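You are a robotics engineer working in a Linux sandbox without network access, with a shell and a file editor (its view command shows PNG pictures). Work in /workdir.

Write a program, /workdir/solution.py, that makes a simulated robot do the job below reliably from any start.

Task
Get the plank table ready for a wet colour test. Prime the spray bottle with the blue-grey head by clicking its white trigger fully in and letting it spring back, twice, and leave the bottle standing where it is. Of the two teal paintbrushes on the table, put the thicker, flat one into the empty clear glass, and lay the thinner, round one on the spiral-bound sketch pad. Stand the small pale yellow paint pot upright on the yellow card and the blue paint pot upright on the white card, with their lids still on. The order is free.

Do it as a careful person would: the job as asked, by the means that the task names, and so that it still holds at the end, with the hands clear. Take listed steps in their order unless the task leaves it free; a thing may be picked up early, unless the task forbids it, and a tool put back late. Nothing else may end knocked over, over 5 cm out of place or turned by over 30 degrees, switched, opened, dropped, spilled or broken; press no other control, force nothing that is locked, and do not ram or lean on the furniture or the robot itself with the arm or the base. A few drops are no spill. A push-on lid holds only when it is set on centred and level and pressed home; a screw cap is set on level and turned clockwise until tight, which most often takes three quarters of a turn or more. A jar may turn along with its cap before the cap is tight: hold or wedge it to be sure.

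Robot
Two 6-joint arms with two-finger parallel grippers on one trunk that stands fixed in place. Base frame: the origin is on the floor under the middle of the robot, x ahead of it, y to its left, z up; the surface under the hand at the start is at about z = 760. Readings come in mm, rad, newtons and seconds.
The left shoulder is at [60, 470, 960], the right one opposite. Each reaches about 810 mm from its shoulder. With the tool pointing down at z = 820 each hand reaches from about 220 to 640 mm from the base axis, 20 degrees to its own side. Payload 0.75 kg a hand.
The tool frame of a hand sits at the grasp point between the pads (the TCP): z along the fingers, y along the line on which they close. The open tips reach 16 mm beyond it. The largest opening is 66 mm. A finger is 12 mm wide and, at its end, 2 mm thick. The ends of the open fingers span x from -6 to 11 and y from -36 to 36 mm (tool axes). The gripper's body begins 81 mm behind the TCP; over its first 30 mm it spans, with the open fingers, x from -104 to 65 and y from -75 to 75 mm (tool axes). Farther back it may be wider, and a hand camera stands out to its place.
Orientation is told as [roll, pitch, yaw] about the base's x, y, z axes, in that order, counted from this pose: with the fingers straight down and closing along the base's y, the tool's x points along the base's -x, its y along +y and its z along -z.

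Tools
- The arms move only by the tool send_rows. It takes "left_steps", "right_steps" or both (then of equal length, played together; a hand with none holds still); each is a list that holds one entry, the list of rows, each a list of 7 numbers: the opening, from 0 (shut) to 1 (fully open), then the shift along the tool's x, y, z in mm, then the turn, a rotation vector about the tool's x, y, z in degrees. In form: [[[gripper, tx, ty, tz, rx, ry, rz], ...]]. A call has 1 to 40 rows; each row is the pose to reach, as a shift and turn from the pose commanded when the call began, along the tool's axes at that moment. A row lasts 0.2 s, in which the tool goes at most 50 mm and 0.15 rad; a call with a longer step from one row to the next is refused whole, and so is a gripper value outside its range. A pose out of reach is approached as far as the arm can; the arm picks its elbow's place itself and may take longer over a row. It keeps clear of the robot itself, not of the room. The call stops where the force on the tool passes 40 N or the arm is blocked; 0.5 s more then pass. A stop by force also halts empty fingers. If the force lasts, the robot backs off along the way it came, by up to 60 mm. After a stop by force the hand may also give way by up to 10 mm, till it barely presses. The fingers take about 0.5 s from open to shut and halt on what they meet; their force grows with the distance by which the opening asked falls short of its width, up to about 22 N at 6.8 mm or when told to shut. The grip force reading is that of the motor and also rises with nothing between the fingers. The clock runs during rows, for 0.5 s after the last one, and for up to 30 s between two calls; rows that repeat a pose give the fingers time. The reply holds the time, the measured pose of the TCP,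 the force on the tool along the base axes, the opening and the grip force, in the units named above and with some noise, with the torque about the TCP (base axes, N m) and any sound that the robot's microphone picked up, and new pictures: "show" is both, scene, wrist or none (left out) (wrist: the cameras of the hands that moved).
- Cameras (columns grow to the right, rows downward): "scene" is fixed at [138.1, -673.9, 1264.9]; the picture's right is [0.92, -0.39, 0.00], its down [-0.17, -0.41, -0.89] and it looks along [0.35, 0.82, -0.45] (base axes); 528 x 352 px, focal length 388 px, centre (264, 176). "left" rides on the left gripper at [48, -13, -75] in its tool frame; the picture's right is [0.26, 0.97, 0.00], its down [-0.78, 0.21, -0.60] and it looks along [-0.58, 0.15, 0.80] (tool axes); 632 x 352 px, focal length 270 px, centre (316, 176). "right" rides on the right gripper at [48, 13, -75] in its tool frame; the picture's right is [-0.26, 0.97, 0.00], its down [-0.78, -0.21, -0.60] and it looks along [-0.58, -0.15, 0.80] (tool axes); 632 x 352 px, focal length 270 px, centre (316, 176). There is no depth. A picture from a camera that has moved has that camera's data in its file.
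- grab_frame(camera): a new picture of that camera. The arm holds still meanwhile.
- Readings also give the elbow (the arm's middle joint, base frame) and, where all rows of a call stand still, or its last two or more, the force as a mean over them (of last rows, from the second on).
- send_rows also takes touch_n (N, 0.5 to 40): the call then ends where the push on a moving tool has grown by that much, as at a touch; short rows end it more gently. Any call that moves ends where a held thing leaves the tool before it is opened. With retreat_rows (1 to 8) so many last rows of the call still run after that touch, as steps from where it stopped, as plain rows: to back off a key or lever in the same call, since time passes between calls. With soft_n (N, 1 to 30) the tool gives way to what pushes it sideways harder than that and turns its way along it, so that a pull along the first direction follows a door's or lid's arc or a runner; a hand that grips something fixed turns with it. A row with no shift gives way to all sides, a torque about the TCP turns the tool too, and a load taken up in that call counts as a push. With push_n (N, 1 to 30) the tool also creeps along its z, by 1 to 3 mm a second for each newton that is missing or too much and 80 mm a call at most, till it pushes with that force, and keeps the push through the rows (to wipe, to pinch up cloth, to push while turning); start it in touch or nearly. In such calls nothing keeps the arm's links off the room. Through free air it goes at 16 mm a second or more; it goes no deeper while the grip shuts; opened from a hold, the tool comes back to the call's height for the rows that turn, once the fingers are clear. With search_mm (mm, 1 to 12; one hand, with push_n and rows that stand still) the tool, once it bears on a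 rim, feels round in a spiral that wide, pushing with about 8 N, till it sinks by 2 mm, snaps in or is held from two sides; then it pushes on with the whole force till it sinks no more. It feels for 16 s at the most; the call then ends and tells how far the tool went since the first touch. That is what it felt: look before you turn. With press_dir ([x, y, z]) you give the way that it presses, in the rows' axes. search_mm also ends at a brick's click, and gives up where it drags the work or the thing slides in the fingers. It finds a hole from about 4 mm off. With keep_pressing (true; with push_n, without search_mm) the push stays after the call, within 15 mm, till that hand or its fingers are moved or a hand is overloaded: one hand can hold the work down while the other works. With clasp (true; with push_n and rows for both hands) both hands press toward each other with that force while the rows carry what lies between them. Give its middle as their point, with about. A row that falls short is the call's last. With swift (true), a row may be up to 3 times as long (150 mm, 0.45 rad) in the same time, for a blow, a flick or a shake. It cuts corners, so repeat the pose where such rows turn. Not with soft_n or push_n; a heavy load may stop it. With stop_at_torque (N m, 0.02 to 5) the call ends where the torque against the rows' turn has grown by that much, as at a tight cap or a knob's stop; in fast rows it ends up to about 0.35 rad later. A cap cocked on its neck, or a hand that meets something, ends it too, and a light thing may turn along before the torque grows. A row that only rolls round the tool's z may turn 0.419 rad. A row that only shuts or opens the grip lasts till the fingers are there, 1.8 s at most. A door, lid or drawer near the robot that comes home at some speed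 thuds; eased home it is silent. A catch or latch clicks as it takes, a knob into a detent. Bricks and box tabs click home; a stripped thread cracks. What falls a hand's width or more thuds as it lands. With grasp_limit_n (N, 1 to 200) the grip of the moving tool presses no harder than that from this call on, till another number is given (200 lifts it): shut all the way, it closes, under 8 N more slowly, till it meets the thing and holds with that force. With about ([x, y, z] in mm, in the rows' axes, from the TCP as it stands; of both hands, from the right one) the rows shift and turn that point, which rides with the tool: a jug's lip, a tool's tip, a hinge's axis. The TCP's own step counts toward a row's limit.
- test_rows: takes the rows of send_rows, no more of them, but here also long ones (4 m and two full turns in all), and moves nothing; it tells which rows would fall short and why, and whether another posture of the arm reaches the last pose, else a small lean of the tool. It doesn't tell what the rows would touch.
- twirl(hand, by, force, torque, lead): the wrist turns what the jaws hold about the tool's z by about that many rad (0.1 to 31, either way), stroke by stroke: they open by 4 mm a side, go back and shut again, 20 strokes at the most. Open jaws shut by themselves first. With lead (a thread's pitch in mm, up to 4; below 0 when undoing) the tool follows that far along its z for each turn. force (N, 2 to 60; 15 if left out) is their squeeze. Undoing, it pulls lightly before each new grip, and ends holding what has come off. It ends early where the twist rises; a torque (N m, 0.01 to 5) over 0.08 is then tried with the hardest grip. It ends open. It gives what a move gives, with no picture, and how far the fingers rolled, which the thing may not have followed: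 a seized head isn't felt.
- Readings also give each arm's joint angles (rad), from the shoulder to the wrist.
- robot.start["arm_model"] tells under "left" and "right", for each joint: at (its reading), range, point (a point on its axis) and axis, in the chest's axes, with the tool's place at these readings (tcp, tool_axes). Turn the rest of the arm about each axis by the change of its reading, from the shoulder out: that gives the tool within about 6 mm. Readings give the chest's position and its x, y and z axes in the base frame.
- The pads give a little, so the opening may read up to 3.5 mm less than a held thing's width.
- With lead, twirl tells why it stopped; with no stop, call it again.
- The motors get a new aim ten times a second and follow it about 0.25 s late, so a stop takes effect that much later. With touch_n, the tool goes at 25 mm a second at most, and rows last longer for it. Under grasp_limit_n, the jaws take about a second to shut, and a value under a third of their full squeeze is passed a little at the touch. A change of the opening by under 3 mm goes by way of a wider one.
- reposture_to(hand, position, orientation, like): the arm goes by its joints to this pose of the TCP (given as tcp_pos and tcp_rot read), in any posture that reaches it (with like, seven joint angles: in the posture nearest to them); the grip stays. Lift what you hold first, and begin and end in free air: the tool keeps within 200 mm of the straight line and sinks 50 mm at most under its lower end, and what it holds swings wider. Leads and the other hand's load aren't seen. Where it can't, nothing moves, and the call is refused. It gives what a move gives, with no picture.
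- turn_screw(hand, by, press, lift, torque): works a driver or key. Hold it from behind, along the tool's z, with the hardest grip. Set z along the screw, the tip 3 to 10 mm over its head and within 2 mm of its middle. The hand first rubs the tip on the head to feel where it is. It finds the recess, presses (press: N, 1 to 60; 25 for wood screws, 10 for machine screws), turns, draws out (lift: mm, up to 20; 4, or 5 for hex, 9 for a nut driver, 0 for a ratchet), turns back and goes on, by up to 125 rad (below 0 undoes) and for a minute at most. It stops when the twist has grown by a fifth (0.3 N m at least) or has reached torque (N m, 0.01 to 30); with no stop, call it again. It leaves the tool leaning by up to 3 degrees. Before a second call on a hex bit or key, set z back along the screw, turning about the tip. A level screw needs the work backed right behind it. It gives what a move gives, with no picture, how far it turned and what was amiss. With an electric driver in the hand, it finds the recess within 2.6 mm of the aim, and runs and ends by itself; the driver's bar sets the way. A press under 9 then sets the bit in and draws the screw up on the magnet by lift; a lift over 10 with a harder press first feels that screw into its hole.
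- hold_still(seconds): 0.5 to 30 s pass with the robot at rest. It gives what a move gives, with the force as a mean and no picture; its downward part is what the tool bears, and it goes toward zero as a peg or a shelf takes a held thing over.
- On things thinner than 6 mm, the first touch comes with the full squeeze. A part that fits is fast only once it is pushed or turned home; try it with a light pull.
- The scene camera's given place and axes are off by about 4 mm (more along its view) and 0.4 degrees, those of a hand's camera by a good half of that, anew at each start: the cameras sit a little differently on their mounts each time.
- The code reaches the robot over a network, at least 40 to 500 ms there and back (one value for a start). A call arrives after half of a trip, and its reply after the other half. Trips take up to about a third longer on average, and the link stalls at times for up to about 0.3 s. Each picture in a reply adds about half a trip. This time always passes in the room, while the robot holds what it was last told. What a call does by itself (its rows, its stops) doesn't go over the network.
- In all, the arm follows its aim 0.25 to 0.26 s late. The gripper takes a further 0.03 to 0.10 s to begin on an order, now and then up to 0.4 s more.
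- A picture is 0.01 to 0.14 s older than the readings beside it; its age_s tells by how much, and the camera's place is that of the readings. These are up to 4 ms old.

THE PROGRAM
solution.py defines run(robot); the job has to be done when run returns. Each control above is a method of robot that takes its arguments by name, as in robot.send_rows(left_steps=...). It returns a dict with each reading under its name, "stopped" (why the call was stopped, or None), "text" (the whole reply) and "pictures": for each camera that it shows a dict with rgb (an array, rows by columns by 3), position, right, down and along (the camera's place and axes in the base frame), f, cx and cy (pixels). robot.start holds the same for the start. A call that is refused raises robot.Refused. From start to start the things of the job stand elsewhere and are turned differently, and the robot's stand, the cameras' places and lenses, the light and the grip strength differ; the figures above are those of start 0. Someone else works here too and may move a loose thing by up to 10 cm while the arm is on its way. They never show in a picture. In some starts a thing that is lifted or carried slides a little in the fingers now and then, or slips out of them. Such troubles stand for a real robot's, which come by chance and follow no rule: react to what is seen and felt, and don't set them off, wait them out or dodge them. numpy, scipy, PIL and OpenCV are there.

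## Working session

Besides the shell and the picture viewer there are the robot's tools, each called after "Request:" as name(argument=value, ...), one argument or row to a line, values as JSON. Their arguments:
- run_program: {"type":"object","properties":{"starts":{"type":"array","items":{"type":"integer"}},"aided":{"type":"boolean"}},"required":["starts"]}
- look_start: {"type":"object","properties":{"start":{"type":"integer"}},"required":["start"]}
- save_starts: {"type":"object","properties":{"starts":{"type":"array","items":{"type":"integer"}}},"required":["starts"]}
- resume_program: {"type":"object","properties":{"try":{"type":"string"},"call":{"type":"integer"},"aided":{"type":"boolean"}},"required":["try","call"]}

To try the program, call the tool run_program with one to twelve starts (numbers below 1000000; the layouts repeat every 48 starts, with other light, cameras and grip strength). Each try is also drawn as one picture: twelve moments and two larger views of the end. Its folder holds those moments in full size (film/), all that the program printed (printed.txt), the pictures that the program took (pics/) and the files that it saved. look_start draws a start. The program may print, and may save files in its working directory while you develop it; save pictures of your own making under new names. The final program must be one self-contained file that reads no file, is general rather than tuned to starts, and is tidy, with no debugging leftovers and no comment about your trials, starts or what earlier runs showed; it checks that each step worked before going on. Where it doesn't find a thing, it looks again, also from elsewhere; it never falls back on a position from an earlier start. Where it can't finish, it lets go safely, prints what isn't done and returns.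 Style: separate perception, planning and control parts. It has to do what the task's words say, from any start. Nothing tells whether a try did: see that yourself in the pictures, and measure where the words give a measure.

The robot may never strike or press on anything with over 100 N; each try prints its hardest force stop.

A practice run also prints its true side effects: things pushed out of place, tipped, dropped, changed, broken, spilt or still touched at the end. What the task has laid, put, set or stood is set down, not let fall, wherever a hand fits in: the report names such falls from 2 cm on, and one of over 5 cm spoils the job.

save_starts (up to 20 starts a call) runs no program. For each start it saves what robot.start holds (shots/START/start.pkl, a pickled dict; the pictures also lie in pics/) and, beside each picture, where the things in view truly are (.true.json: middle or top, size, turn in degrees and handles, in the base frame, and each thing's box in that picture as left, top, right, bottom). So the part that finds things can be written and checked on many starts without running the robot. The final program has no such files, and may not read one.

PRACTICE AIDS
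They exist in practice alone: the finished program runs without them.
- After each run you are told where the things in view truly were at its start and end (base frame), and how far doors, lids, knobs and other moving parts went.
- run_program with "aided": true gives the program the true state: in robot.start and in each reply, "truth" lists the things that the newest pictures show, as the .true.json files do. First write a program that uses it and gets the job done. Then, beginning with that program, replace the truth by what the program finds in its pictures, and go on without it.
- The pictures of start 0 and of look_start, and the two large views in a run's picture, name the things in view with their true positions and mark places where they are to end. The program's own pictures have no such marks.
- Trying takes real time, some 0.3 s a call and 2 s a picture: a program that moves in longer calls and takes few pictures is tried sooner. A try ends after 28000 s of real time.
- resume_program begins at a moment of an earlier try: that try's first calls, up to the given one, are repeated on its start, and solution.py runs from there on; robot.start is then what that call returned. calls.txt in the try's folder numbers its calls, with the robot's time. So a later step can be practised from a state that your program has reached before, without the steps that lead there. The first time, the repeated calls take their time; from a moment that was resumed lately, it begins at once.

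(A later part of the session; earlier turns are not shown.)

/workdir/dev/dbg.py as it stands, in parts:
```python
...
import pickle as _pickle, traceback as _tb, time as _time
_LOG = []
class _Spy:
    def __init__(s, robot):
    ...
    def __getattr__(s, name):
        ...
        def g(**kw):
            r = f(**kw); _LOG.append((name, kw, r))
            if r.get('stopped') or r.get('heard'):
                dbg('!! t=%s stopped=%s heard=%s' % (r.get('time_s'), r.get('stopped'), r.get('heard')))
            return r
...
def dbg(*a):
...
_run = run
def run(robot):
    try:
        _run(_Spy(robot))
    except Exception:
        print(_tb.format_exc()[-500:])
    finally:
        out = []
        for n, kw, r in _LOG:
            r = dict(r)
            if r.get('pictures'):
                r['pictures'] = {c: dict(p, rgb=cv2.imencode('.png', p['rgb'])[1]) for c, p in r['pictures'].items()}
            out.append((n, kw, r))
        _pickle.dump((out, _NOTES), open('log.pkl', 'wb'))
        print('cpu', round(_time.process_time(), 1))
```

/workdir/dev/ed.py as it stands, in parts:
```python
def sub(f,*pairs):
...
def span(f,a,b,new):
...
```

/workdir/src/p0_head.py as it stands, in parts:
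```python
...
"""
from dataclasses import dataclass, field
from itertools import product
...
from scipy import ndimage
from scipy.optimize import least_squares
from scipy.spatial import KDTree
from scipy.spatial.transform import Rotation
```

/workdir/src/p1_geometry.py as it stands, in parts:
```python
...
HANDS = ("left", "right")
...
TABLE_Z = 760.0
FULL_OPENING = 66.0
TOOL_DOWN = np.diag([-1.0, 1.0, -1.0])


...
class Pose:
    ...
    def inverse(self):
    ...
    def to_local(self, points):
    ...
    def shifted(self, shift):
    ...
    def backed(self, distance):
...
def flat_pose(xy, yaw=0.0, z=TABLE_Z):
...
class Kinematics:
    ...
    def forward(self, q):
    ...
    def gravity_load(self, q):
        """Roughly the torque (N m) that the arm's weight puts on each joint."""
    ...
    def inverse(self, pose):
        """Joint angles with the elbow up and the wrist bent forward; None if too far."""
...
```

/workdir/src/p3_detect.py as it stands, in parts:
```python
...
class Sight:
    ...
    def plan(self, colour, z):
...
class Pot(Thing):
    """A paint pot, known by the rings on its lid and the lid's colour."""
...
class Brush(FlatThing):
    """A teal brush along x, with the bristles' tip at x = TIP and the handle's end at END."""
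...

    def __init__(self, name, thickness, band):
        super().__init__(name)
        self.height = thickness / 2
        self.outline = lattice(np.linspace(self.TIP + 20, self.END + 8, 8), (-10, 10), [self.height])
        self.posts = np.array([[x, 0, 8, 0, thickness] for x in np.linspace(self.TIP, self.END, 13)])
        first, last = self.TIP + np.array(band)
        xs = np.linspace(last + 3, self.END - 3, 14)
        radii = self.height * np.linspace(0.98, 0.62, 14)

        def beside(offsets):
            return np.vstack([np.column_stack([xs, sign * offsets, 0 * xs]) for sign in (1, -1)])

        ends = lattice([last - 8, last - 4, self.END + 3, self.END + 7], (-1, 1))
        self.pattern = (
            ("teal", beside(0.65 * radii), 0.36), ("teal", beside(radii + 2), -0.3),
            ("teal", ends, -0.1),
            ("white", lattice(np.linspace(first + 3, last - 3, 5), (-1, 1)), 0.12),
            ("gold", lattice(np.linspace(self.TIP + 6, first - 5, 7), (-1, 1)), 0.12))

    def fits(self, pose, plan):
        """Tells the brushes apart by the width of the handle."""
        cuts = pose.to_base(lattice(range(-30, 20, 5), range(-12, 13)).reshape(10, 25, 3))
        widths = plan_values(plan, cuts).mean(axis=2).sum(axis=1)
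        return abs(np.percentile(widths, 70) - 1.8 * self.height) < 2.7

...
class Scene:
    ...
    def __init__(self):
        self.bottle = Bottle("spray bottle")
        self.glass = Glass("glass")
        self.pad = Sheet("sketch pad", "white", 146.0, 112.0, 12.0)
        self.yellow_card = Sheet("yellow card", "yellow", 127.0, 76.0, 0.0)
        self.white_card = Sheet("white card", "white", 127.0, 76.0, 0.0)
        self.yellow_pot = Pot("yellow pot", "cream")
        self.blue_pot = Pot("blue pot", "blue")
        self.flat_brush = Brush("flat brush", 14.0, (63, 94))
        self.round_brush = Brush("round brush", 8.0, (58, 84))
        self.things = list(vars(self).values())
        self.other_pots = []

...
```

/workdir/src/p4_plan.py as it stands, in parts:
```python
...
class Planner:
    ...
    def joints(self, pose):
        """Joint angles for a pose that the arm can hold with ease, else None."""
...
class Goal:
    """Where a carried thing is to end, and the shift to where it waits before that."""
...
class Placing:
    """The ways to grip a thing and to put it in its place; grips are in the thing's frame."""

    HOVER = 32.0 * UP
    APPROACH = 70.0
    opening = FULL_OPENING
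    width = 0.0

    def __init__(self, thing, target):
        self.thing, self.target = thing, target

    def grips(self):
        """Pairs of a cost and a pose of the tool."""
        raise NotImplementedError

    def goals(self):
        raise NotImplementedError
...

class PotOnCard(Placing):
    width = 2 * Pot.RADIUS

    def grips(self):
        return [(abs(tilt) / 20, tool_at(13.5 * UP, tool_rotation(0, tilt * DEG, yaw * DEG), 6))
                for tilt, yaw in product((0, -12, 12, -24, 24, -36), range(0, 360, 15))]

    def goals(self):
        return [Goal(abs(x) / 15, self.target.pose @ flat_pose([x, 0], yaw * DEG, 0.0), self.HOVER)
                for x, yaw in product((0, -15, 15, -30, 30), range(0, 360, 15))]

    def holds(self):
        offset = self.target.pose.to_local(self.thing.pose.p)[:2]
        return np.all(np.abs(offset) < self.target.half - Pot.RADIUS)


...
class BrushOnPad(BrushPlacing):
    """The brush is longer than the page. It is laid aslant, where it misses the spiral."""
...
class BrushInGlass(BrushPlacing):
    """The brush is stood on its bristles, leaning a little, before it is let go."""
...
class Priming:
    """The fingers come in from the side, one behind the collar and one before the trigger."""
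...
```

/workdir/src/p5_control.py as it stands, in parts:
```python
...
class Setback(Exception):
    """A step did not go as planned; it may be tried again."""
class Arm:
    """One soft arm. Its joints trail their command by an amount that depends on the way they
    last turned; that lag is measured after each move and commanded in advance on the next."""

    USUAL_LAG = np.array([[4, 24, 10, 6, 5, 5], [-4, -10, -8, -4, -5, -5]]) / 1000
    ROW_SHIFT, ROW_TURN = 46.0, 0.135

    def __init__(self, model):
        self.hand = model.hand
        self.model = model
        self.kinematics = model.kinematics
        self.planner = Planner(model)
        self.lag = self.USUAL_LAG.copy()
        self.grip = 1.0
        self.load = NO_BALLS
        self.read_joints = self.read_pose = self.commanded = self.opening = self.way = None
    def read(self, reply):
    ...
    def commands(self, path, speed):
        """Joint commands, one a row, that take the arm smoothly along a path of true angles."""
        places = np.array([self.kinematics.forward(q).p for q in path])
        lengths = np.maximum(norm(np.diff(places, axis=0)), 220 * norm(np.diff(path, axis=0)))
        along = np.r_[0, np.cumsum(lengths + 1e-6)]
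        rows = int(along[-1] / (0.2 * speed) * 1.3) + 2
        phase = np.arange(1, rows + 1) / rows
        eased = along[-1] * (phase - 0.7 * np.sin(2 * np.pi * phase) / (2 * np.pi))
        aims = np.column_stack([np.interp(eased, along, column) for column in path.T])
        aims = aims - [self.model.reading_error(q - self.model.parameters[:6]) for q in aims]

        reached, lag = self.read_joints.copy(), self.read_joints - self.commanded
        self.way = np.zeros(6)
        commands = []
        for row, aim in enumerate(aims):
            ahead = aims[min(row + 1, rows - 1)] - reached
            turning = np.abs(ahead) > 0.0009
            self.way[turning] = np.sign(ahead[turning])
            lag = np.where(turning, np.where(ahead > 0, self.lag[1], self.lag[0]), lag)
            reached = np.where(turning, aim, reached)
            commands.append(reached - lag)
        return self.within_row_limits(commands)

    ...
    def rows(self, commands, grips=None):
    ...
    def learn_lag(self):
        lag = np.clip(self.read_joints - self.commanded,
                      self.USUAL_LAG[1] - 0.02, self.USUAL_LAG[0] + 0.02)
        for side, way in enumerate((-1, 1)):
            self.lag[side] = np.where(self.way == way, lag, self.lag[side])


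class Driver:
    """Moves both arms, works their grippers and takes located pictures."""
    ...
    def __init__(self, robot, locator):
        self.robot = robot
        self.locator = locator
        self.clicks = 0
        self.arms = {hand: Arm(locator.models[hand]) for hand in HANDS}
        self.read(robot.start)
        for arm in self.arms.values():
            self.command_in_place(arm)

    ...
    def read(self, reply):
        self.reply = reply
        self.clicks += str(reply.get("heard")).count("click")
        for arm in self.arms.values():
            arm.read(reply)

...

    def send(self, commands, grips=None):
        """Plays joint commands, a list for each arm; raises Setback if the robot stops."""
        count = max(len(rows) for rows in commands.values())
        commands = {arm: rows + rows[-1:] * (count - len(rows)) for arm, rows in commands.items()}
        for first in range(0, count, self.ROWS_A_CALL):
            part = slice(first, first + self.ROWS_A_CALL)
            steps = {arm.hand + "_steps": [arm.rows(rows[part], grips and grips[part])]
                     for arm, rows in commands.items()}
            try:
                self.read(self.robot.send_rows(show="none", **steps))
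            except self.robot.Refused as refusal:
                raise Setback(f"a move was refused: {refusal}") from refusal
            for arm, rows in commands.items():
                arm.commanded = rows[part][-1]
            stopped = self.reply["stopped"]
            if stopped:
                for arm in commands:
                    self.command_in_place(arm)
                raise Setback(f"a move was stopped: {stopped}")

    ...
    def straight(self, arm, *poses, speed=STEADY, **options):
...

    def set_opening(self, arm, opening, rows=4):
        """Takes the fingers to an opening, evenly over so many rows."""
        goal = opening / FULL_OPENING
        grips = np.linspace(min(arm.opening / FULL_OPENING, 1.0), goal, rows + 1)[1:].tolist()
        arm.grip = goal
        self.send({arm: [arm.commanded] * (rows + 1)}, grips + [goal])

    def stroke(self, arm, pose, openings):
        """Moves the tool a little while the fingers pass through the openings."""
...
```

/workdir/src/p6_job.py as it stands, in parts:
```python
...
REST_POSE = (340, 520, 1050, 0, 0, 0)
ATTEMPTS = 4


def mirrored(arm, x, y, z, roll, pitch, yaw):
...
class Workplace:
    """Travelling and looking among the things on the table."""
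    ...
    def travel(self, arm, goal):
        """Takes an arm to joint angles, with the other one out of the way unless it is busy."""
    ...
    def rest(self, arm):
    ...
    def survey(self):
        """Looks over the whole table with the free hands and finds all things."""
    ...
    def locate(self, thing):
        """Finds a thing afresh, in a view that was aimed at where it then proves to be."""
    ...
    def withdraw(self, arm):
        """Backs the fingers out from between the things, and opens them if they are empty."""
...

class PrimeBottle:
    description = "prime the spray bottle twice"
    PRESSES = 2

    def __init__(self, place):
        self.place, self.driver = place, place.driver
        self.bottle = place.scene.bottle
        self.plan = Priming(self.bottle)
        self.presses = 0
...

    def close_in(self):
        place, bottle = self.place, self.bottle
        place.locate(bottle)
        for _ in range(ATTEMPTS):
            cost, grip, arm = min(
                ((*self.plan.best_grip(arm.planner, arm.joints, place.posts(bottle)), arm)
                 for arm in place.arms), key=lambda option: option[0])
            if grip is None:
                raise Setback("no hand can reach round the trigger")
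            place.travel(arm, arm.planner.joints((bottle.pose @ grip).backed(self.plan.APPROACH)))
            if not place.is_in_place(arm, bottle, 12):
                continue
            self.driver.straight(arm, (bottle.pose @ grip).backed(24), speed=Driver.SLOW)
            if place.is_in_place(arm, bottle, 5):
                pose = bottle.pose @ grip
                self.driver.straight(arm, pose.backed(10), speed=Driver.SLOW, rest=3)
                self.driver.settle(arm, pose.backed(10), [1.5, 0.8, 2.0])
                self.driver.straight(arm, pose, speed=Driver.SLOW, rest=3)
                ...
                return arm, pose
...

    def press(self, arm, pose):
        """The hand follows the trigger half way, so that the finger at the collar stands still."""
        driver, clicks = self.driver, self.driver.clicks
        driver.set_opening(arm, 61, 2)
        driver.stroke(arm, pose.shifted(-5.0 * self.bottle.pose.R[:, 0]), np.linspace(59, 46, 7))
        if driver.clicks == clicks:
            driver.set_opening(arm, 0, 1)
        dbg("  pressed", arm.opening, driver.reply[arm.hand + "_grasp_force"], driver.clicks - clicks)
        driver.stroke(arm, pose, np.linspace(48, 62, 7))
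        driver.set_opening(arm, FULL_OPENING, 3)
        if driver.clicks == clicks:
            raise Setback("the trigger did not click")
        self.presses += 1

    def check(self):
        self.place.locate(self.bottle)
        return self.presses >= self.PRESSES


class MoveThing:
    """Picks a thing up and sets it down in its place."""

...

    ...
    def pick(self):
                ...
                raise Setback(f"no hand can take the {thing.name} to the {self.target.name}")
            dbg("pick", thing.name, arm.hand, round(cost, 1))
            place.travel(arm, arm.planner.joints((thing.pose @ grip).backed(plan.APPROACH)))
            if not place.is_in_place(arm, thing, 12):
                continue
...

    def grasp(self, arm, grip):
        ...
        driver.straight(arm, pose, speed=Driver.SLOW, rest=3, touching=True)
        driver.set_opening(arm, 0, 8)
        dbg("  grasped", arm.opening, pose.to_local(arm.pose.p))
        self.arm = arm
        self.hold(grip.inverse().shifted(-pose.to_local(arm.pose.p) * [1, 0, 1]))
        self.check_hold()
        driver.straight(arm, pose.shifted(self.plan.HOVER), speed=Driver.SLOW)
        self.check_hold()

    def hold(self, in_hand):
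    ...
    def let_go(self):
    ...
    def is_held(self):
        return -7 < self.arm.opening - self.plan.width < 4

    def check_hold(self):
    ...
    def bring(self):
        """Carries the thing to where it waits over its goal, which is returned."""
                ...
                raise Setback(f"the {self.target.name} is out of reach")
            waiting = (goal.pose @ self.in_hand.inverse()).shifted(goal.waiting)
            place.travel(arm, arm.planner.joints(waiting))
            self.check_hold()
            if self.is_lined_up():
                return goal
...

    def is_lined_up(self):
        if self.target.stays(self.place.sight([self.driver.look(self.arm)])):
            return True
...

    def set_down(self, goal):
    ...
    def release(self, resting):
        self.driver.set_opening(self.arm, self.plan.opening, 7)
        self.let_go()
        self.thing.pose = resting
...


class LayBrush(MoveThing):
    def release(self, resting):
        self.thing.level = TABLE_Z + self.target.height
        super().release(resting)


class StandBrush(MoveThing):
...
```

```bash
cd /workdir; cat dev/ed.py; cat > dev/e1.py <<'E'
import sys; sys.path.insert(0,'dev')
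from ed import *
f='p5_control.py'
sub(f,'''    """One soft arm. Its joints trail their command by an amount that depends on the way they
    last turned; that lag is measured after each move and commanded in advance on the next."""

    USUAL_LAG = np.array([[4, 24, 10, 6, 5, 5], [-4, -10, -8, -4, -5, -5]]) / 1000
''','''    """One soft arm. Its joints trail their command by an amount that depends on the way they
    last turned and on their load; that lag is measured after each move and commanded in advance
    on the next. The tables have a row for turning backward and one for turning forward."""

    USUAL_LAG = np.array([[2, 9, 13, 4, 4, 5], [-2, -14, -2, -4, -4, -5]]) / 1000
    LAG_BY_LOAD = np.array([[0, 4.4, 0, 0, 0, 0], [0, 2.4, 0, 0, 0, 0]]) / 1000
''',
'''            lag = np.where(turning, np.where(ahead > 0, self.lag[1], self.lag[0]), lag)
''','''            backward, forward = self.lag + self.LAG_BY_LOAD * self.kinematics.gravity_load(aim)
            lag = np.where(turning, np.where(ahead > 0, forward, backward), lag)
''',
'''        lag = np.clip(self.read_joints - self.commanded,
                      self.USUAL_LAG[1] - 0.02, self.USUAL_LAG[0] + 0.02)
        for side, way in enumerate((-1, 1)):
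            self.lag[side] = np.where(self.way == way, lag, self.lag[side])
''','''        lag = (self.read_joints - self.commanded
               - self.LAG_BY_LOAD * self.kinematics.gravity_load(self.read_joints))
        lag = np.clip(lag, self.USUAL_LAG - 0.02, self.USUAL_LAG + 0.02)
        self.lag = np.where(self.way == [[-1], [1]], lag, self.lag)
''',
'''    def send(self, commands, grips=None):''','''    def send(self, commands, grips=None, **options):''',
'''self.robot.send_rows(show="none", **steps))''','''self.robot.send_rows(show="none", **steps, **options))''',
'''    def set_opening(self, arm, opening, rows=4):
        """Takes the fingers to an opening, evenly over so many rows."""''',
'''    def set_opening(self, arm, opening, rows=4, squeeze=FULL_SQUEEZE):
        """Takes the fingers to an opening, evenly over so many rows."""''',
'''grips + [goal])''','''grips + [goal], grasp_limit_n=squeeze)''',
'''        self.clicks = 0
''','''        self.sounds = []
''',
'''        self.clicks += str(reply.get("heard")).count("click")
''','''        self.sounds += re.findall("click|pop|snap", str(reply.get("heard")))
''')
sub('p0_head.py','from dataclasses import dataclass, field','import re\nfrom dataclasses import dataclass','from scipy.optimize import least_squares\n','')
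sub('p1_geometry.py','FULL_OPENING = 66.0\n','FULL_OPENING = 66.0\nFULL_SQUEEZE = 200\n')
sub('p4_plan.py','''    opening = FULL_OPENING
    width = 0.0
''','''    opening = FULL_OPENING
    squeeze = FULL_SQUEEZE
    width = 0.0
''','''class PotOnCard(Placing):
    width = 2 * Pot.RADIUS
''','''class PotOnCard(Placing):
    """The pot is held at its rim, and gently, so that the lid is not prised off."""

    squeeze = 8
    width = 2 * Pot.RADIUS
''')
sub('p3_detect.py','''    def __init__(self, name, thickness, band):
        super().__init__(name)
''','''    def __init__(self, name, thickness, widths, band):
        super().__init__(name)
        self.widths = widths
''','''return abs(np.percentile(widths, 70) - 1.8 * self.height) < 2.7''','''return self.widths[0] < np.percentile(widths, 70) < self.widths[1]''',
'Brush("flat brush", 14.0, (63, 94))','Brush("flat brush", 14.0, (8.7, 16), (63, 94))','Brush("round brush", 8.0, (58, 84))','Brush("round brush", 8.0, (4, 8.7), (58, 84))')

f='p6_job.py'
span(f,'class PrimeBottle:','    def close_in(self):','''class Step:
    """A part of the job. do and check raise Setback where something goes wrong."""

    def __init__(self, description, place):
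        self.description = description
        self.place, self.driver = place, place.driver
        self.arm = None

    def do(self):
        raise NotImplementedError

    def check(self):
        """Looks, and tells whether the step is done."""
        raise NotImplementedError

    def recover(self):
        """Leaves the hand empty and clear of the things."""
        if self.arm is not None:
            self.driver.set_opening(self.arm, max(self.arm.opening, 0.6 * FULL_OPENING), 7)
            self.place.withdraw(self.arm)

    def is_done(self):
        try:
            return self.check()
        except Setback as setback:
            print(f"Cannot check the step to {self.description}: {setback}.")
            return False

    def attempt(self):
        for _ in range(ATTEMPTS):
            dbg("=====", self.description)
            try:
                self.do()
            except Setback as setback:
                print(f"Setback in the step to {self.description}: {setback}.")
                dbg("SETBACK", setback)
                persist(self.recover)
            else:
                if self.is_done():
                    return
                dbg("CHECK FAILED")


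def persist(action):
    """Tries a move towards safety a few times, as each try starts from where the last stopped."""
    for _ in range(3):
        try:
            return action()
        except Setback as setback:
            print(f"Setback while clearing the hands: {setback}.")


class PrimeBottle(Step):
    PRESSES = 2

    def __init__(self, description, place):
        super().__init__(description, place)
        self.bottle = place.scene.bottle
        self.plan = Priming(self.bottle)
        self.presses = 0

    def do(self):
        if self.presses < self.PRESSES:
            arm, pose = self.close_in()
            while self.presses < self.PRESSES:
                self.press(arm, pose)
            self.driver.straight(arm, pose.backed(self.plan.APPROACH), speed=Driver.SLOW)

    def recover(self):
        if self.arm is not None:
            self.driver.set_opening(self.arm, FULL_OPENING, 7)
            self.place.withdraw(self.arm)

''')
sub(f,'''                raise Setback("no hand can reach round the trigger")
''','''                raise Setback("no hand can reach round the trigger")
            self.arm = arm
''')
span(f,'    def press(self, arm, pose):','class MoveThing','''    def press(self, arm, pose):
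        """The hand follows the trigger half way, so that the finger at the collar stands still."""
        driver, earlier = self.driver, len(self.driver.sounds)
        driver.set_opening(arm, 61, 2)
        driver.stroke(arm, pose.shifted(-4.0 * self.bottle.pose.R[:, 0]), np.linspace(59, 47, 7))
        driver.set_opening(arm, 40, 2)
        dbg("  pressed", arm.opening, driver.reply[arm.hand + "_grasp_force"])
        driver.stroke(arm, pose, np.linspace(48, 62, 7))
        driver.set_opening(arm, FULL_OPENING, 3)
        if "click" not in driver.sounds[earlier:]:
            raise Setback("the trigger did not click")
        self.presses += 1

    def check(self):
        self.place.locate(self.bottle)
        return self.presses >= self.PRESSES


''')
span(f,'class MoveThing','    def check(self):\n        place = self.place\n        points','''class MoveThing(Step):
    """Picks a thing up and sets it down in its place."""

    def __init__(self, description, place, plan):
        super().__init__(description, place)
        self.plan, self.thing, self.target = plan, plan.thing, plan.target
        self.in_hand = None

    def do(self):
        for thing in (self.thing, self.target):
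            if thing.pose is None:
                self.place.locate(thing)
        self.pick()
        self.set_down(self.bring())

    def recover(self):
        """Puts a thing that is still held back where it lay, and looks for one that fell."""
        if self.in_hand is not None and self.is_held():
            goal = Goal(0.0, self.thing.pose, self.plan.HOVER)
            self.carry_to(goal)
            self.set_down(goal)
        elif self.in_hand is not None:
            self.thing.pose = flat_pose((self.arm.pose @ self.in_hand).p)
            self.let_go()
            super().recover()
            self.place.locate(self.thing)
        else:
            super().recover()

''')
sub(f,'''            dbg("pick", thing.name, arm.hand, round(cost, 1))
''','''            dbg("pick", thing.name, arm.hand, round(cost, 1))
            self.arm = arm
''','''        driver.set_opening(arm, 0, 8)
        dbg("  grasped", arm.opening, pose.to_local(arm.pose.p))
        self.arm = arm
        self.hold(grip.inverse().shifted(-pose.to_local(arm.pose.p) * [1, 0, 1]))
        self.check_hold()
''','''        driver.set_opening(arm, 0, 10, self.plan.squeeze)
        dbg("  grasped", arm.opening, driver.reply[arm.hand + "_grasp_force"], pose.to_local(arm.pose.p))
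        if not (self.is_held() and -7 < arm.opening - self.plan.width < 4):
            raise Setback(f"the fingers did not close on the {self.thing.name}")
        self.hold(grip.inverse().shifted(-pose.to_local(arm.pose.p) * [1, 0, 1]))
''','''        return -7 < self.arm.opening - self.plan.width < 4
''','''        return self.arm.opening > 3
''','''            waiting = (goal.pose @ self.in_hand.inverse()).shifted(goal.waiting)
            place.travel(arm, arm.planner.joints(waiting))
            self.check_hold()
''','''            self.carry_to(goal)
''','''    def is_lined_up(self):
        if self.target.stays''','''    def carry_to(self, goal):
        waiting = (goal.pose @ self.in_hand.inverse()).shifted(goal.waiting)
        self.place.travel(self.arm, self.arm.planner.joints(waiting))
        self.check_hold()

    def is_lined_up(self):
        if self.target.stays''',
'''        self.thing.level = TABLE_Z + self.target.height
''','''        self.thing.level = resting.p[2]
''',
'''        self.driver.set_opening(self.arm, self.plan.opening, 7)
''','''        self.driver.set_opening(self.arm, self.plan.opening, 7, self.plan.squeeze)
''')
s=open('src/'+f).read()
s=s[:s.index('def run(robot):')]+'''def run(robot):
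    place = Workplace(robot)
    scene = place.scene
    steps = [
        PrimeBottle("prime the spray bottle twice", place),
        MoveThing("stand the yellow pot on the yellow card", place,
                  PotOnCard(scene.yellow_pot, scene.yellow_card)),
        MoveThing("stand the blue pot on the white card", place,
                  PotOnCard(scene.blue_pot, scene.white_card)),
        LayBrush("lay the round brush on the sketch pad", place,
                 BrushOnPad(scene.round_brush, scene.pad)),
        StandBrush("put the flat brush into the glass", place,
                   BrushInGlass(scene.flat_brush, scene.glass))]
    place.survey()
    undone = steps
    for _ in range(ROUNDS):
        for step in undone:
            step.attempt()
        dbg("===== final check")
        undone = [step for step in steps if not step.is_done()]
        if not undone:
            break
    for arm in place.arms:
        persist(lambda: place.rest(arm))
    for step in undone:
        print(f"Not done: {step.description}.")
    if not undone:
        print("All steps are done.")
'''
s=s.replace('ATTEMPTS = 4\n','ATTEMPTS = 4\nROUNDS = 2\n')
open('src/'+f,'w').write(s)
sub('../dev/dbg.py','''            r = f(**kw); _LOG''','''            if _WATCH and name == 'send_rows' and any(0 < _LAST.get(h + '_opening', 66) < 45 and h + '_steps' in kw and kw[h + '_steps'][0][-1][0] == 0 for h in HANDS):
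                kw['show'] = 'scene'
            r = f(**kw); _LAST.update({k: v for k, v in r.items() if k.endswith('opening')}); _LOG''','_LOG = []\n','_LOG = []; _LAST = {}; _WATCH = True\n')
E
python dev/e1.py; dev/mk.sh dbg; python -m pyflakes solution.py 2>&1 | head; python -c "import solution"
```

```text
def sub(f,*pairs):
    f='/workdir/src/'+f; s=open(f).read()
    for a,b in zip(pairs[::2],pairs[1::2]):
        assert s.count(a)==1,(f,a,s.count(a)); s=s.replace(a,b)
    open(f,'w').write(s)
def span(f,a,b,new):
    f='/workdir/src/'+f; s=open(f).read(); assert s.count(a)==1,(f,a,s.count(a))
    i=s.index(a); j=s.index(b,i) if b else len(s); open(f,'w').write(s[:i]+new+s[j:])
python3.13: No module named pyflakes
```

Request:
run_program(
  starts=[0,1,2,3,4,5],
  aided=true,
)

```text
start 0: the program ran to its end; ended at 709 s after 254 calls; force stops 0; side effects: none; picture: runs/009_start0/film.png
truly, at the start (base frame, mm): spray bottle trigger middle [485.0, 78.0, 928.0], turned to -0.0 degrees (shut 0.0, open 20.0); flat paintbrush middle [375.0, 290.0, 767.0], turned -90.0 degrees; mixing glass middle [572.0, 73.0, 797.0], turned 6.0 degrees; round paintbrush middle [395.0, -220.0, 764.0], turned -21.0 degrees; sketch pad middle [657.0, -101.0, 769.0], turned -173.0 degrees; paint pot middle [450.0, 200.0, 770.0], turned 90.0 degrees; painting card middle [373.0, 102.0, 760.0], turned 96.0 degrees; paint pot middle [470.0, -90.0, 770.0], turned 90.0 degrees; painting card middle [379.0, -89.0, 760.0], turned -100.0 degrees; paint pot lid middle [470.0, -90.0, 781.0], turned 90.0 degrees; water spray bottle middle [485.0, 51.0, 864.0], turned 90.0 degrees; paint pot lid middle [420.0, -315.0, 781.0], turned -69.0 degrees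; paint pot middle [420.0, -315.0, 770.0], turned -69.0 degrees; paint pot lid middle [455.0, -380.0, 781.0], turned -136.0 degrees; paint pot middle [455.0, -380.0, 770.0], turned -136.0 degrees; paint pot lid middle [425.0, -440.0, 781.0], turned 157.0 degrees
truly, at the end (base frame, mm): spray bottle trigger middle [475.0, 80.0, 928.0], turned to -0.0 degrees (shut 0.0, open 20.0); flat paintbrush middle [570.0, 42.0, 847.0], turned -90.0 degrees; mixing glass middle [572.0, 73.0, 797.0], turned 6.0 degrees; round paintbrush middle [656.0, -98.0, 776.0], turned 51.0 degrees; sketch pad middle [657.0, -100.0, 769.0], turned -173.0 degrees; paint pot middle [371.0, 100.0, 771.0], turned 63.0 degrees; painting card middle [372.0, 105.0, 760.0], turned 96.0 degrees; paint pot middle [385.0, -82.0, 771.0], turned 99.0 degrees; painting card middle [386.0, -80.0, 760.0], turned -100.0 degrees; paint pot lid middle [450.0, -500.0, 781.0], turned 90.0 degrees; paint pot lid middle [425.0, -440.0, 781.0], turned 157.0 degrees; ink pad middle [415.0, -595.0, 766.0], turned 94.0 degrees; paint pot lid middle [455.0, -380.0, 781.0], turned -136.0 degrees; paint pot middle [455.0, -380.0, 770.0], turned -136.0 degrees; paint pot lid middle [420.0, -315.0, 781.0], turned -69.0 degrees; paint pot middle [420.0, -315.0, 770.0], turned -69.0 degrees
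truly, parts that move: spray bottle trigger turns from 0 (shut) to 20 (open) degrees: -0 at the start, -0 to 20 on the way, -0 at the end; top page turns from 0 (shut) to 182 (open) degrees: -0 at the start, -0 to -0 on the way, -0 at the end
Setback in the step to put the flat brush into the glass: the glass does not stay in place.
All steps are done.
cpu 88.3

start 1: the program ran to its end; ended at 1477 s after 526 calls; force stops 0; side effects: none; picture: runs/009_start1/film.png
truly, at the start (base frame, mm): spray bottle trigger middle [485.0, -22.0, 928.0], turned to -0.0 degrees (shut 0.0, open 20.0); flat paintbrush middle [405.0, 199.0, 767.0], turned -50.0 degrees; mixing glass middle [555.0, 68.0, 797.0], turned 144.0 degrees; round paintbrush middle [453.0, -330.0, 764.0], turned 150.0 degrees; sketch pad middle [661.0, -306.0, 769.0], turned -3.0 degrees; paint pot middle [450.0, 100.0, 770.0], turned 90.0 degrees; painting card middle [390.0, 80.0, 760.0], turned 90.0 degrees; paint pot middle [470.0, -190.0, 770.0], turned 90.0 degrees; painting card middle [390.0, -200.0, 760.0], turned 90.0 degrees; water spray bottle middle [485.0, -49.0, 864.0], turned 90.0 degrees; paint pot lid middle [450.0, 100.0, 781.0], turned 90.0 degrees; paint pot lid middle [470.0, -190.0, 781.0], turned 90.0 degrees; paint pot lid middle [420.0, -415.0, 781.0], turned -69.0 degrees; paint pot middle [420.0, -415.0, 770.0], turned -69.0 degrees; paint pot lid middle [455.0, -480.0, 781.0], turned -136.0 degrees; paint pot middle [455.0, -480.0, 770.0], turned -136.0 degrees
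truly, at the end (base frame, mm): spray bottle trigger middle [485.0, -23.0, 928.0], turned to -0.0 degrees (shut 0.0, open 20.0); flat paintbrush middle [555.0, 36.0, 847.0], turned -93.0 degrees; mixing glass middle [555.0, 68.0, 797.0], turned 144.0 degrees; round paintbrush middle [453.0, -330.0, 764.0], turned 150.0 degrees; sketch pad middle [661.0, -306.0, 769.0], turned -3.0 degrees; paint pot middle [393.0, 79.0, 771.0], turned 74.0 degrees; painting card middle [390.0, 80.0, 760.0], turned 90.0 degrees; paint pot middle [391.0, -202.0, 771.0], turned 92.0 degrees; painting card middle [390.0, -200.0, 760.0], turned 90.0 degrees; paint pot lid middle [425.0, -540.0, 781.0], turned 157.0 degrees; paint pot middle [425.0, -540.0, 770.0], turned 157.0 degrees; paint pot lid middle [455.0, -480.0, 781.0], turned -136.0 degrees; paint pot lid middle [420.0, -415.0, 781.0], turned -69.0 degrees; paint pot lid middle [450.0, -600.0, 781.0], turned 90.0 degrees; paint pot middle [455.0, -480.0, 770.0], turned -136.0 degrees; paint pot middle [420.0, -415.0, 770.0], turned -69.0 degrees
truly, parts that move: spray bottle trigger turns from 0 (shut) to 20 (open) degrees: -0 at the start, -0 to 20 on the way, -0 at the end; top page turns from 0 (shut) to 182 (open) degrees: -0 at the start, -0 to -0 on the way, -0 at the end; sharpener crank turns from 0 (shut) to 360 (open) degrees: 0 at the start, 0 to 0 on the way, 0 at the end
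Setback in the step to lay the round brush on the sketch pad: the round brush does not stay in place.
Setback in the step to lay the round brush on the sketch pad: the round brush does not stay in place.
Setback in the step to lay the round brush on the sketch pad: the round brush does not stay in place.
Setback in the step to lay the round brush on the sketch pad: the round brush does not stay in place.
Cannot check the step to stand the blue pot on the white card: the white card is not to be seen.
Setback in the step to lay the round brush on the sketch pad: the round brush does not stay in place.
Setback in the step to lay the round brush on the sketch pad: the round brush does not stay in place.
Setback in the step to lay the round brush on the sketch pad: the round brush does not stay in place.
Setback in the step to lay the round brush on the sketch pad: the round brush does not stay in place.
Not done: lay the round brush on the sketch pad.
cpu 333.5

start 2: the program ran to its end; ended at 576 s after 276 calls; force stops 0; side effects: none; picture: runs/009_start2/film.png
truly, at the start (base frame, mm): spray bottle trigger middle [485.0, 78.0, 928.0], turned to -0.0 degrees (shut 0.0, open 20.0); flat paintbrush middle [425.0, 334.0, 767.0], turned -8.0 degrees; mixing glass middle [661.0, 174.0, 797.0], turned -171.0 degrees; round paintbrush middle [453.0, -230.0, 764.0], turned 150.0 degrees; sketch pad middle [618.0, -86.0, 769.0], turned 8.0 degrees; paint pot middle [450.0, 200.0, 770.0], turned 90.0 degrees; painting card middle [390.0, 180.0, 760.0], turned 90.0 degrees; paint pot middle [470.0, -90.0, 770.0], turned 90.0 degrees; painting card middle [376.0, 11.0, 760.0], turned -97.0 degrees; water spray bottle middle [485.0, 51.0,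 864.0], turned 90.0 degrees; paint pot lid middle [470.0, -90.0, 781.0], turned 90.0 degrees; paint pot lid middle [450.0, 200.0, 781.0], turned 90.0 degrees; paint pot lid middle [420.0, -315.0, 781.0], turned -69.0 degrees; paint pot middle [420.0, -315.0, 770.0], turned -69.0 degrees; top page middle [617.0, -89.0, 772.0], turned to -0.0 degrees (shut 0.0, open 182.0)
truly, at the end (base frame, mm): spray bottle trigger middle [508.0, 78.0, 928.0], turned to -0.0 degrees (shut 0.0, open 20.0); flat paintbrush middle [425.0, 334.0, 767.0], turned -8.0 degrees; mixing glass middle [661.0, 174.0, 797.0], turned -171.0 degrees; round paintbrush middle [453.0, -230.0, 764.0], turned 150.0 degrees; sketch pad middle [618.0, -86.0, 769.0], turned 8.0 degrees; paint pot middle [392.0, 176.0, 771.0], turned 94.0 degrees; painting card middle [390.0, 177.0, 760.0], turned 90.0 degrees; paint pot middle [375.0, 10.0, 771.0], turned 117.0 degrees; painting card middle [377.0, 10.0, 760.0], turned -97.0 degrees; paint pot lid middle [420.0, -315.0, 781.0], turned -69.0 degrees; paint pot middle [420.0, -315.0, 770.0], turned -69.0 degrees; paint pot lid middle [455.0, -380.0, 781.0], turned -136.0 degrees; paint pot middle [455.0, -380.0, 770.0], turned -136.0 degrees; paint pot lid middle [627.0, -331.0, 781.0], turned -20.0 degrees; paint pot middle [627.0, -331.0, 770.0], turned -20.0 degrees; paint pot lid middle [425.0, -440.0, 781.0], turned 157.0 degrees
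truly, parts that move: spray bottle trigger turns from 0 (shut) to 20 (open) degrees: -0 at the start, -0 to 20 on the way, -0 at the end; top page turns from 0 (shut) to 182 (open) degrees: -0 at the start, -0 to -0 on the way, -0 at the end
refused: 1.0015151515151515 is not a number from 0 to 1.
Setback while clearing the hands: a move was refused: 1.0002164502164501 is not a number from 0 to 1.
Setback while clearing the hands: a move was refused: 1.0002164502164501 is not a number from 0 to 1.
Setback while clearing the hands: a move was refused: 1.0002164502164501 is not a number from 0 to 1.
Setback in the step to lay the round brush on the sketch pad: a move was refused: 1.0015151515151515 is not a number from 0 to 1.
Setback while clearing the hands: a move was refused: 1.0002164502164501 is not a number from 0 to 1.
Setback while clearing the hands: a move was refused: 1.0002164502164501 is not a number from 0 to 1.
Setback while clearing the hands: a move was refused: 1.0002164502164501 is not a number from 0 to 1.
Setback in the step to put the flat brush into the glass: a move was refused: 1.0015151515151515 is not a number from 0 to 1.
Setback in the step to put the flat brush into the glass: a move was refused: 1.0015151515151515 is not a number from 0 to 1.
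Setback in the step to put the flat brush into the glass: a move was refused: 1.0015151515151515 is not a number from 0 to 1.
Setback in the step to put the flat brush into the glass: a move was refused: 1.0015151515151515 is not a number from 0 to 1.
Cannot check the step to prime the spray bottle twice: a move was refused: 1.0015151515151515 is not a number from 0 to 1.
Cannot check the step to stand the yellow pot on the yellow card: a move was refused: 1.0015151515151515 is not a number from 0 to 1.
Cannot check the step to stand the blue pot on the white card: a move was refused: 1.0015151515151515 is not a number from 0 to 1.
Cannot check the step to lay the round brush on the sketch pad: a move was refused: 1.0015151515151515 is not a number from 0 to 1.
Cannot check the step to put the flat brush into the glass: a move was refused: 1.0015151515151515 is not a number from 0 to 1.
Setback while clearing the hands: a move was refused: 1.0015151515151515 is not a number from 0 to 1.
Setback while clearing the hands: a move was refused: 1.0015151515151515 is not a number from 0 to 1.
Setback while clearing the hands: a move was refused: 1.0015151515151515 is not a number from 0 to 1.
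Not done: prime the spray bottle twice.
Not done: stand the yellow pot on the yellow card.
Not done: stand the blue pot on the white card.
Not done: lay the round brush on the sketch pad.
Not done: put the flat brush into the glass.
cpu 124.9

start 3: the program ran to its end; ended at 488 s after 172 calls; force stops 0; side effects: none; picture: runs/009_start3/film.png
truly, at the start (base frame, mm): spray bottle trigger middle [535.0, 78.0, 928.0], turned to -0.0 degrees (shut 0.0, open 20.0); flat paintbrush middle [478.0, 283.0, 767.0], turned -1.0 degrees; mixing glass middle [634.0, 226.0, 797.0], turned -118.0 degrees; round paintbrush middle [503.0, -230.0, 764.0], turned 143.0 degrees; sketch pad middle [609.0, -182.0, 769.0], turned -180.0 degrees; paint pot middle [500.0, 200.0, 770.0], turned 90.0 degrees; painting card middle [440.0, 180.0, 760.0], turned 90.0 degrees; paint pot middle [520.0, -90.0, 770.0], turned 90.0 degrees; painting card middle [431.0, -82.0, 760.0], turned 93.0 degrees; water spray bottle middle [535.0, 51.0, 864.0], turned 90.0 degrees; paint pot lid middle [520.0, -90.0, 781.0], turned 90.0 degrees; paint pot lid middle [500.0, 200.0, 781.0], turned 90.0 degrees; paint pot lid middle [470.0, -315.0, 781.0], turned -69.0 degrees; paint pot middle [470.0, -315.0, 770.0], turned -69.0 degrees; top page middle [610.0, -180.0, 772.0], turned to -0.0 degrees (shut 0.0, open 182.0); paint pot lid middle [505.0, -380.0, 781.0], turned -136.0 degrees
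truly, at the end (base frame, mm): spray bottle trigger middle [517.0, 82.0, 928.0], turned to -0.0 degrees (shut 0.0, open 20.0); flat paintbrush middle [647.0, 197.0, 848.0], turned -70.0 degrees; mixing glass middle [634.0, 226.0, 797.0], turned -118.0 degrees; round paintbrush middle [609.0, -182.0, 776.0], turned -134.0 degrees; sketch pad middle [612.0, -185.0, 769.0], turned -180.0 degrees; paint pot middle [441.0, 178.0, 771.0], turned 104.0 degrees; painting card middle [440.0, 180.0, 760.0], turned 90.0 degrees; paint pot middle [432.0, -80.0, 771.0], turned 93.0 degrees; painting card middle [431.0, -82.0, 760.0], turned 93.0 degrees; paint pot lid middle [475.0, -440.0, 781.0], turned 157.0 degrees; paint pot lid middle [500.0, -500.0, 781.0], turned 90.0 degrees; ink pad middle [465.0, -595.0, 766.0], turned 94.0 degrees; paint pot middle [475.0, -440.0, 770.0], turned 157.0 degrees; paint pot middle [500.0, -500.0, 770.0], turned 90.0 degrees; paint pot lid middle [505.0, -380.0, 781.0], turned -136.0 degrees; paint pot middle [505.0, -380.0, 770.0], turned -136.0 degrees
truly, parts that move: spray bottle trigger turns from 0 (shut) to 20 (open) degrees: -0 at the start, -0 to 20 on the way, -0 at the end; top page turns from 0 (shut) to 182 (open) degrees: -0 at the start, -0 to -0 on the way, -0 at the end; sharpener crank turns from 0 (shut) to 360 (open) degrees: 0 at the start, 0 to 0 on the way, 0 at the end
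All steps are done.
cpu 64.4

start 4: the program ran to its end; ended at 760 s after 357 calls; force stops 0; side effects: none; picture: runs/009_start4/film.png
truly, at the start (base frame, mm): spray bottle trigger middle [485.0, 128.0, 928.0], turned to -0.0 degrees (shut 0.0, open 20.0); flat paintbrush middle [417.0, 343.0, 767.0], turned -15.0 degrees; mixing glass middle [610.0, 249.0, 797.0], turned -105.0 degrees; round paintbrush middle [453.0, -180.0, 764.0], turned 150.0 degrees; sketch pad middle [636.0, -81.0, 769.0], turned -160.0 degrees; paint pot middle [450.0, 250.0, 770.0], turned 90.0 degrees; painting card middle [390.0, 230.0, 760.0], turned 90.0 degrees; paint pot middle [470.0, -40.0, 770.0], turned 90.0 degrees; painting card middle [381.0, -46.0, 760.0], turned 82.0 degrees; water spray bottle middle [485.0, 101.0, 864.0], turned 90.0 degrees; paint pot lid middle [470.0, -40.0, 781.0], turned 90.0 degrees; paint pot lid middle [420.0, -265.0, 781.0], turned -69.0 degrees; paint pot middle [420.0, -265.0, 770.0], turned -69.0 degrees; paint pot lid middle [450.0, 250.0, 781.0], turned 90.0 degrees; top page middle [636.0, -78.0, 772.0], turned to -0.0 degrees (shut 0.0, open 182.0); paint pot lid middle [455.0, -330.0, 781.0], turned -136.0 degrees
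truly, at the end (base frame, mm): spray bottle trigger middle [487.0, 126.0, 928.0], turned to -0.0 degrees (shut 0.0, open 20.0); flat paintbrush middle [417.0, 343.0, 767.0], turned -15.0 degrees; mixing glass middle [610.0, 249.0, 797.0], turned -105.0 degrees; round paintbrush middle [453.0, -180.0, 764.0], turned 150.0 degrees; sketch pad middle [636.0, -81.0, 769.0], turned -160.0 degrees; paint pot middle [388.0, 229.0, 771.0], turned 92.0 degrees; painting card middle [390.0, 230.0, 760.0], turned 90.0 degrees; paint pot middle [380.0, -47.0, 771.0], turned 110.0 degrees; painting card middle [381.0, -46.0, 760.0], turned 82.0 degrees; paint pot lid middle [420.0, -265.0, 781.0], turned -69.0 degrees; paint pot middle [420.0, -265.0, 770.0], turned -69.0 degrees; paint pot lid middle [455.0, -330.0, 781.0], turned -136.0 degrees; paint pot middle [455.0, -330.0, 770.0], turned -136.0 degrees; paint pot lid middle [380.0, -47.0, 781.0], turned 110.0 degrees; paint pot lid middle [627.0, -281.0, 781.0], turned -20.0 degrees; paint pot middle [627.0, -281.0, 770.0], turned -20.0 degrees
truly, parts that move: spray bottle trigger turns from 0 (shut) to 20 (open) degrees: -0 at the start, -0 to 20 on the way, -0 at the end; top page turns from 0 (shut) to 182 (open) degrees: -0 at the start, -0 to -0 on the way, -0 at the end
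refused: 1.0015151515151515 is not a number from 0 to 1.
Setback while clearing the hands: a move was refused: 1.0002164502164501 is not a number from 0 to 1.
Setback while clearing the hands: a move was refused: 1.0002164502164501 is not a number from 0 to 1.
Setback while clearing the hands: a move was refused: 1.0002164502164501 is not a number from 0 to 1.
Setback in the step to lay the round brush on the sketch pad: a move was refused: 1.0015151515151515 is not a number from 0 to 1.
Setback while clearing the hands: a move was refused: 1.0002164502164501 is not a number from 0 to 1.
Setback while clearing the hands: a move was refused: 1.0002164502164501 is not a number from 0 to 1.
Setback while clearing the hands: a move was refused: 1.0002164502164501 is not a number from 0 to 1.
Setback in the step to put the flat brush into the glass: a move was refused: 1.0015151515151515 is not a number from 0 to 1.
Setback in the step to put the flat brush into the glass: a move was refused: 1.0015151515151515 is not a number from 0 to 1.
Setback in the step to put the flat brush into the glass: a move was refused: 1.0015151515151515 is not a number from 0 to 1.
Setback in the step to put the flat brush into the glass: a move was refused: 1.0015151515151515 is not a number from 0 to 1.
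Cannot check the step to prime the spray bottle twice: a move was refused: 1.0015151515151515 is not a number from 0 to 1.
Cannot check the step to stand the yellow pot on the yellow card: a move was refused: 1.0015151515151515 is not a number from 0 to 1.
Cannot check the step to stand the blue pot on the white card: a move was refused: 1.0015151515151515 is not a number from 0 to 1.
Cannot check the step to lay the round brush on the sketch pad: a move was refused: 1.0015151515151515 is not a number from 0 to 1.
Cannot check the step to put the flat brush into the glass: a move was refused: 1.0015151515151515 is not a number from 0 to 1.
Setback while clearing the hands: a move was refused: 1.0015151515151515 is not a number from 0 to 1.
Setback while clearing the hands: a move was refused: 1.0015151515151515 is not a number from 0 to 1.
Setback while clearing the hands: a move was refused: 1.0015151515151515 is not a number from 0 to 1.
Not done: prime the spray bottle twice.
Not done: stand the yellow pot on the yellow card.
Not done: stand the blue pot on the white card.
Not done: lay the round brush on the sketch pad.
Not done: put the flat brush into the glass.
cpu 185.9

start 5: the program ran to its end; ended at 971 s after 318 calls; force stops 0; side effects: none; picture: runs/009_start5/film.png
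truly, at the start (base frame, mm): spray bottle trigger middle [485.0, 78.0, 928.0], turned to -0.0 degrees (shut 0.0, open 20.0); flat paintbrush middle [497.0, 287.0, 767.0], turned -90.0 degrees; mixing glass middle [596.0, 166.0, 797.0], turned -166.0 degrees; round paintbrush middle [453.0, -230.0, 764.0], turned 150.0 degrees; sketch pad middle [671.0, -126.0, 769.0], turned -91.0 degrees; paint pot middle [450.0, 200.0, 770.0], turned 90.0 degrees; painting card middle [390.0, 180.0, 760.0], turned 90.0 degrees; paint pot middle [470.0, -90.0, 770.0], turned 90.0 degrees; painting card middle [390.0, -100.0, 760.0], turned 90.0 degrees; water spray bottle middle [485.0, 51.0, 864.0], turned 90.0 degrees; paint pot lid middle [470.0, -90.0, 781.0], turned 90.0 degrees; paint pot lid middle [420.0, -315.0, 781.0], turned -69.0 degrees; paint pot lid middle [450.0, 200.0, 781.0], turned 90.0 degrees; paint pot middle [420.0, -315.0, 770.0], turned -69.0 degrees; paint pot lid middle [455.0, -380.0, 781.0], turned -136.0 degrees; paint pot middle [455.0, -380.0, 770.0], turned -136.0 degrees
truly, at the end (base frame, mm): spray bottle trigger middle [484.0, 76.0, 928.0], turned to -0.0 degrees (shut 0.0, open 20.0); flat paintbrush middle [596.0, 135.0, 847.0], turned -93.0 degrees; mixing glass middle [596.0, 166.0, 797.0], turned -166.0 degrees; round paintbrush middle [453.0, -230.0, 764.0], turned 150.0 degrees; sketch pad middle [671.0, -126.0, 769.0], turned -91.0 degrees; paint pot middle [391.0, 180.0, 771.0], turned 90.0 degrees; painting card middle [389.0, 181.0, 760.0], turned 90.0 degrees; paint pot middle [393.0, -100.0, 771.0], turned 105.0 degrees; painting card middle [390.0, -100.0, 760.0], turned 90.0 degrees; paint pot lid middle [450.0, -500.0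, 781.0], turned 90.0 degrees; paint pot lid middle [425.0, -440.0, 781.0], turned 157.0 degrees; paint pot middle [450.0, -500.0, 770.0], turned 90.0 degrees; paint pot middle [425.0, -440.0, 770.0], turned 157.0 degrees; ink pad middle [415.0, -595.0, 766.0], turned 94.0 degrees; paint pot lid middle [455.0, -380.0, 781.0], turned -136.0 degrees; paint pot middle [455.0, -380.0, 770.0], turned -136.0 degrees
truly, parts that move: spray bottle trigger turns from 0 (shut) to 20 (open) degrees: -0 at the start, -0 to 20 on the way, -0 at the end; top page turns from 0 (shut) to 182 (open) degrees: -0 at the start, -0 to -0 on the way, -0 at the end; sharpener crank turns from 0 (shut) to 360 (open) degrees: 0 at the start, 0 to 0 on the way, 0 at the end
Setback in the step to lay the round brush on the sketch pad: the round brush does not stay in place.
Setback in the step to lay the round brush on the sketch pad: the round brush does not stay in place.
Setback in the step to lay the round brush on the sketch pad: the round brush does not stay in place.
Setback in the step to lay the round brush on the sketch pad: the round brush does not stay in place.
Setback in the step to lay the round brush on the sketch pad: the round brush does not stay in place.
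Setback in the step to lay the round brush on the sketch pad: the round brush does not stay in place.
Setback in the step to lay the round brush on the sketch pad: the round brush does not stay in place.
Setback in the step to lay the round brush on the sketch pad: the round brush does not stay in place.
Not done: lay the round brush on the sketch pad.
cpu 192.6
```

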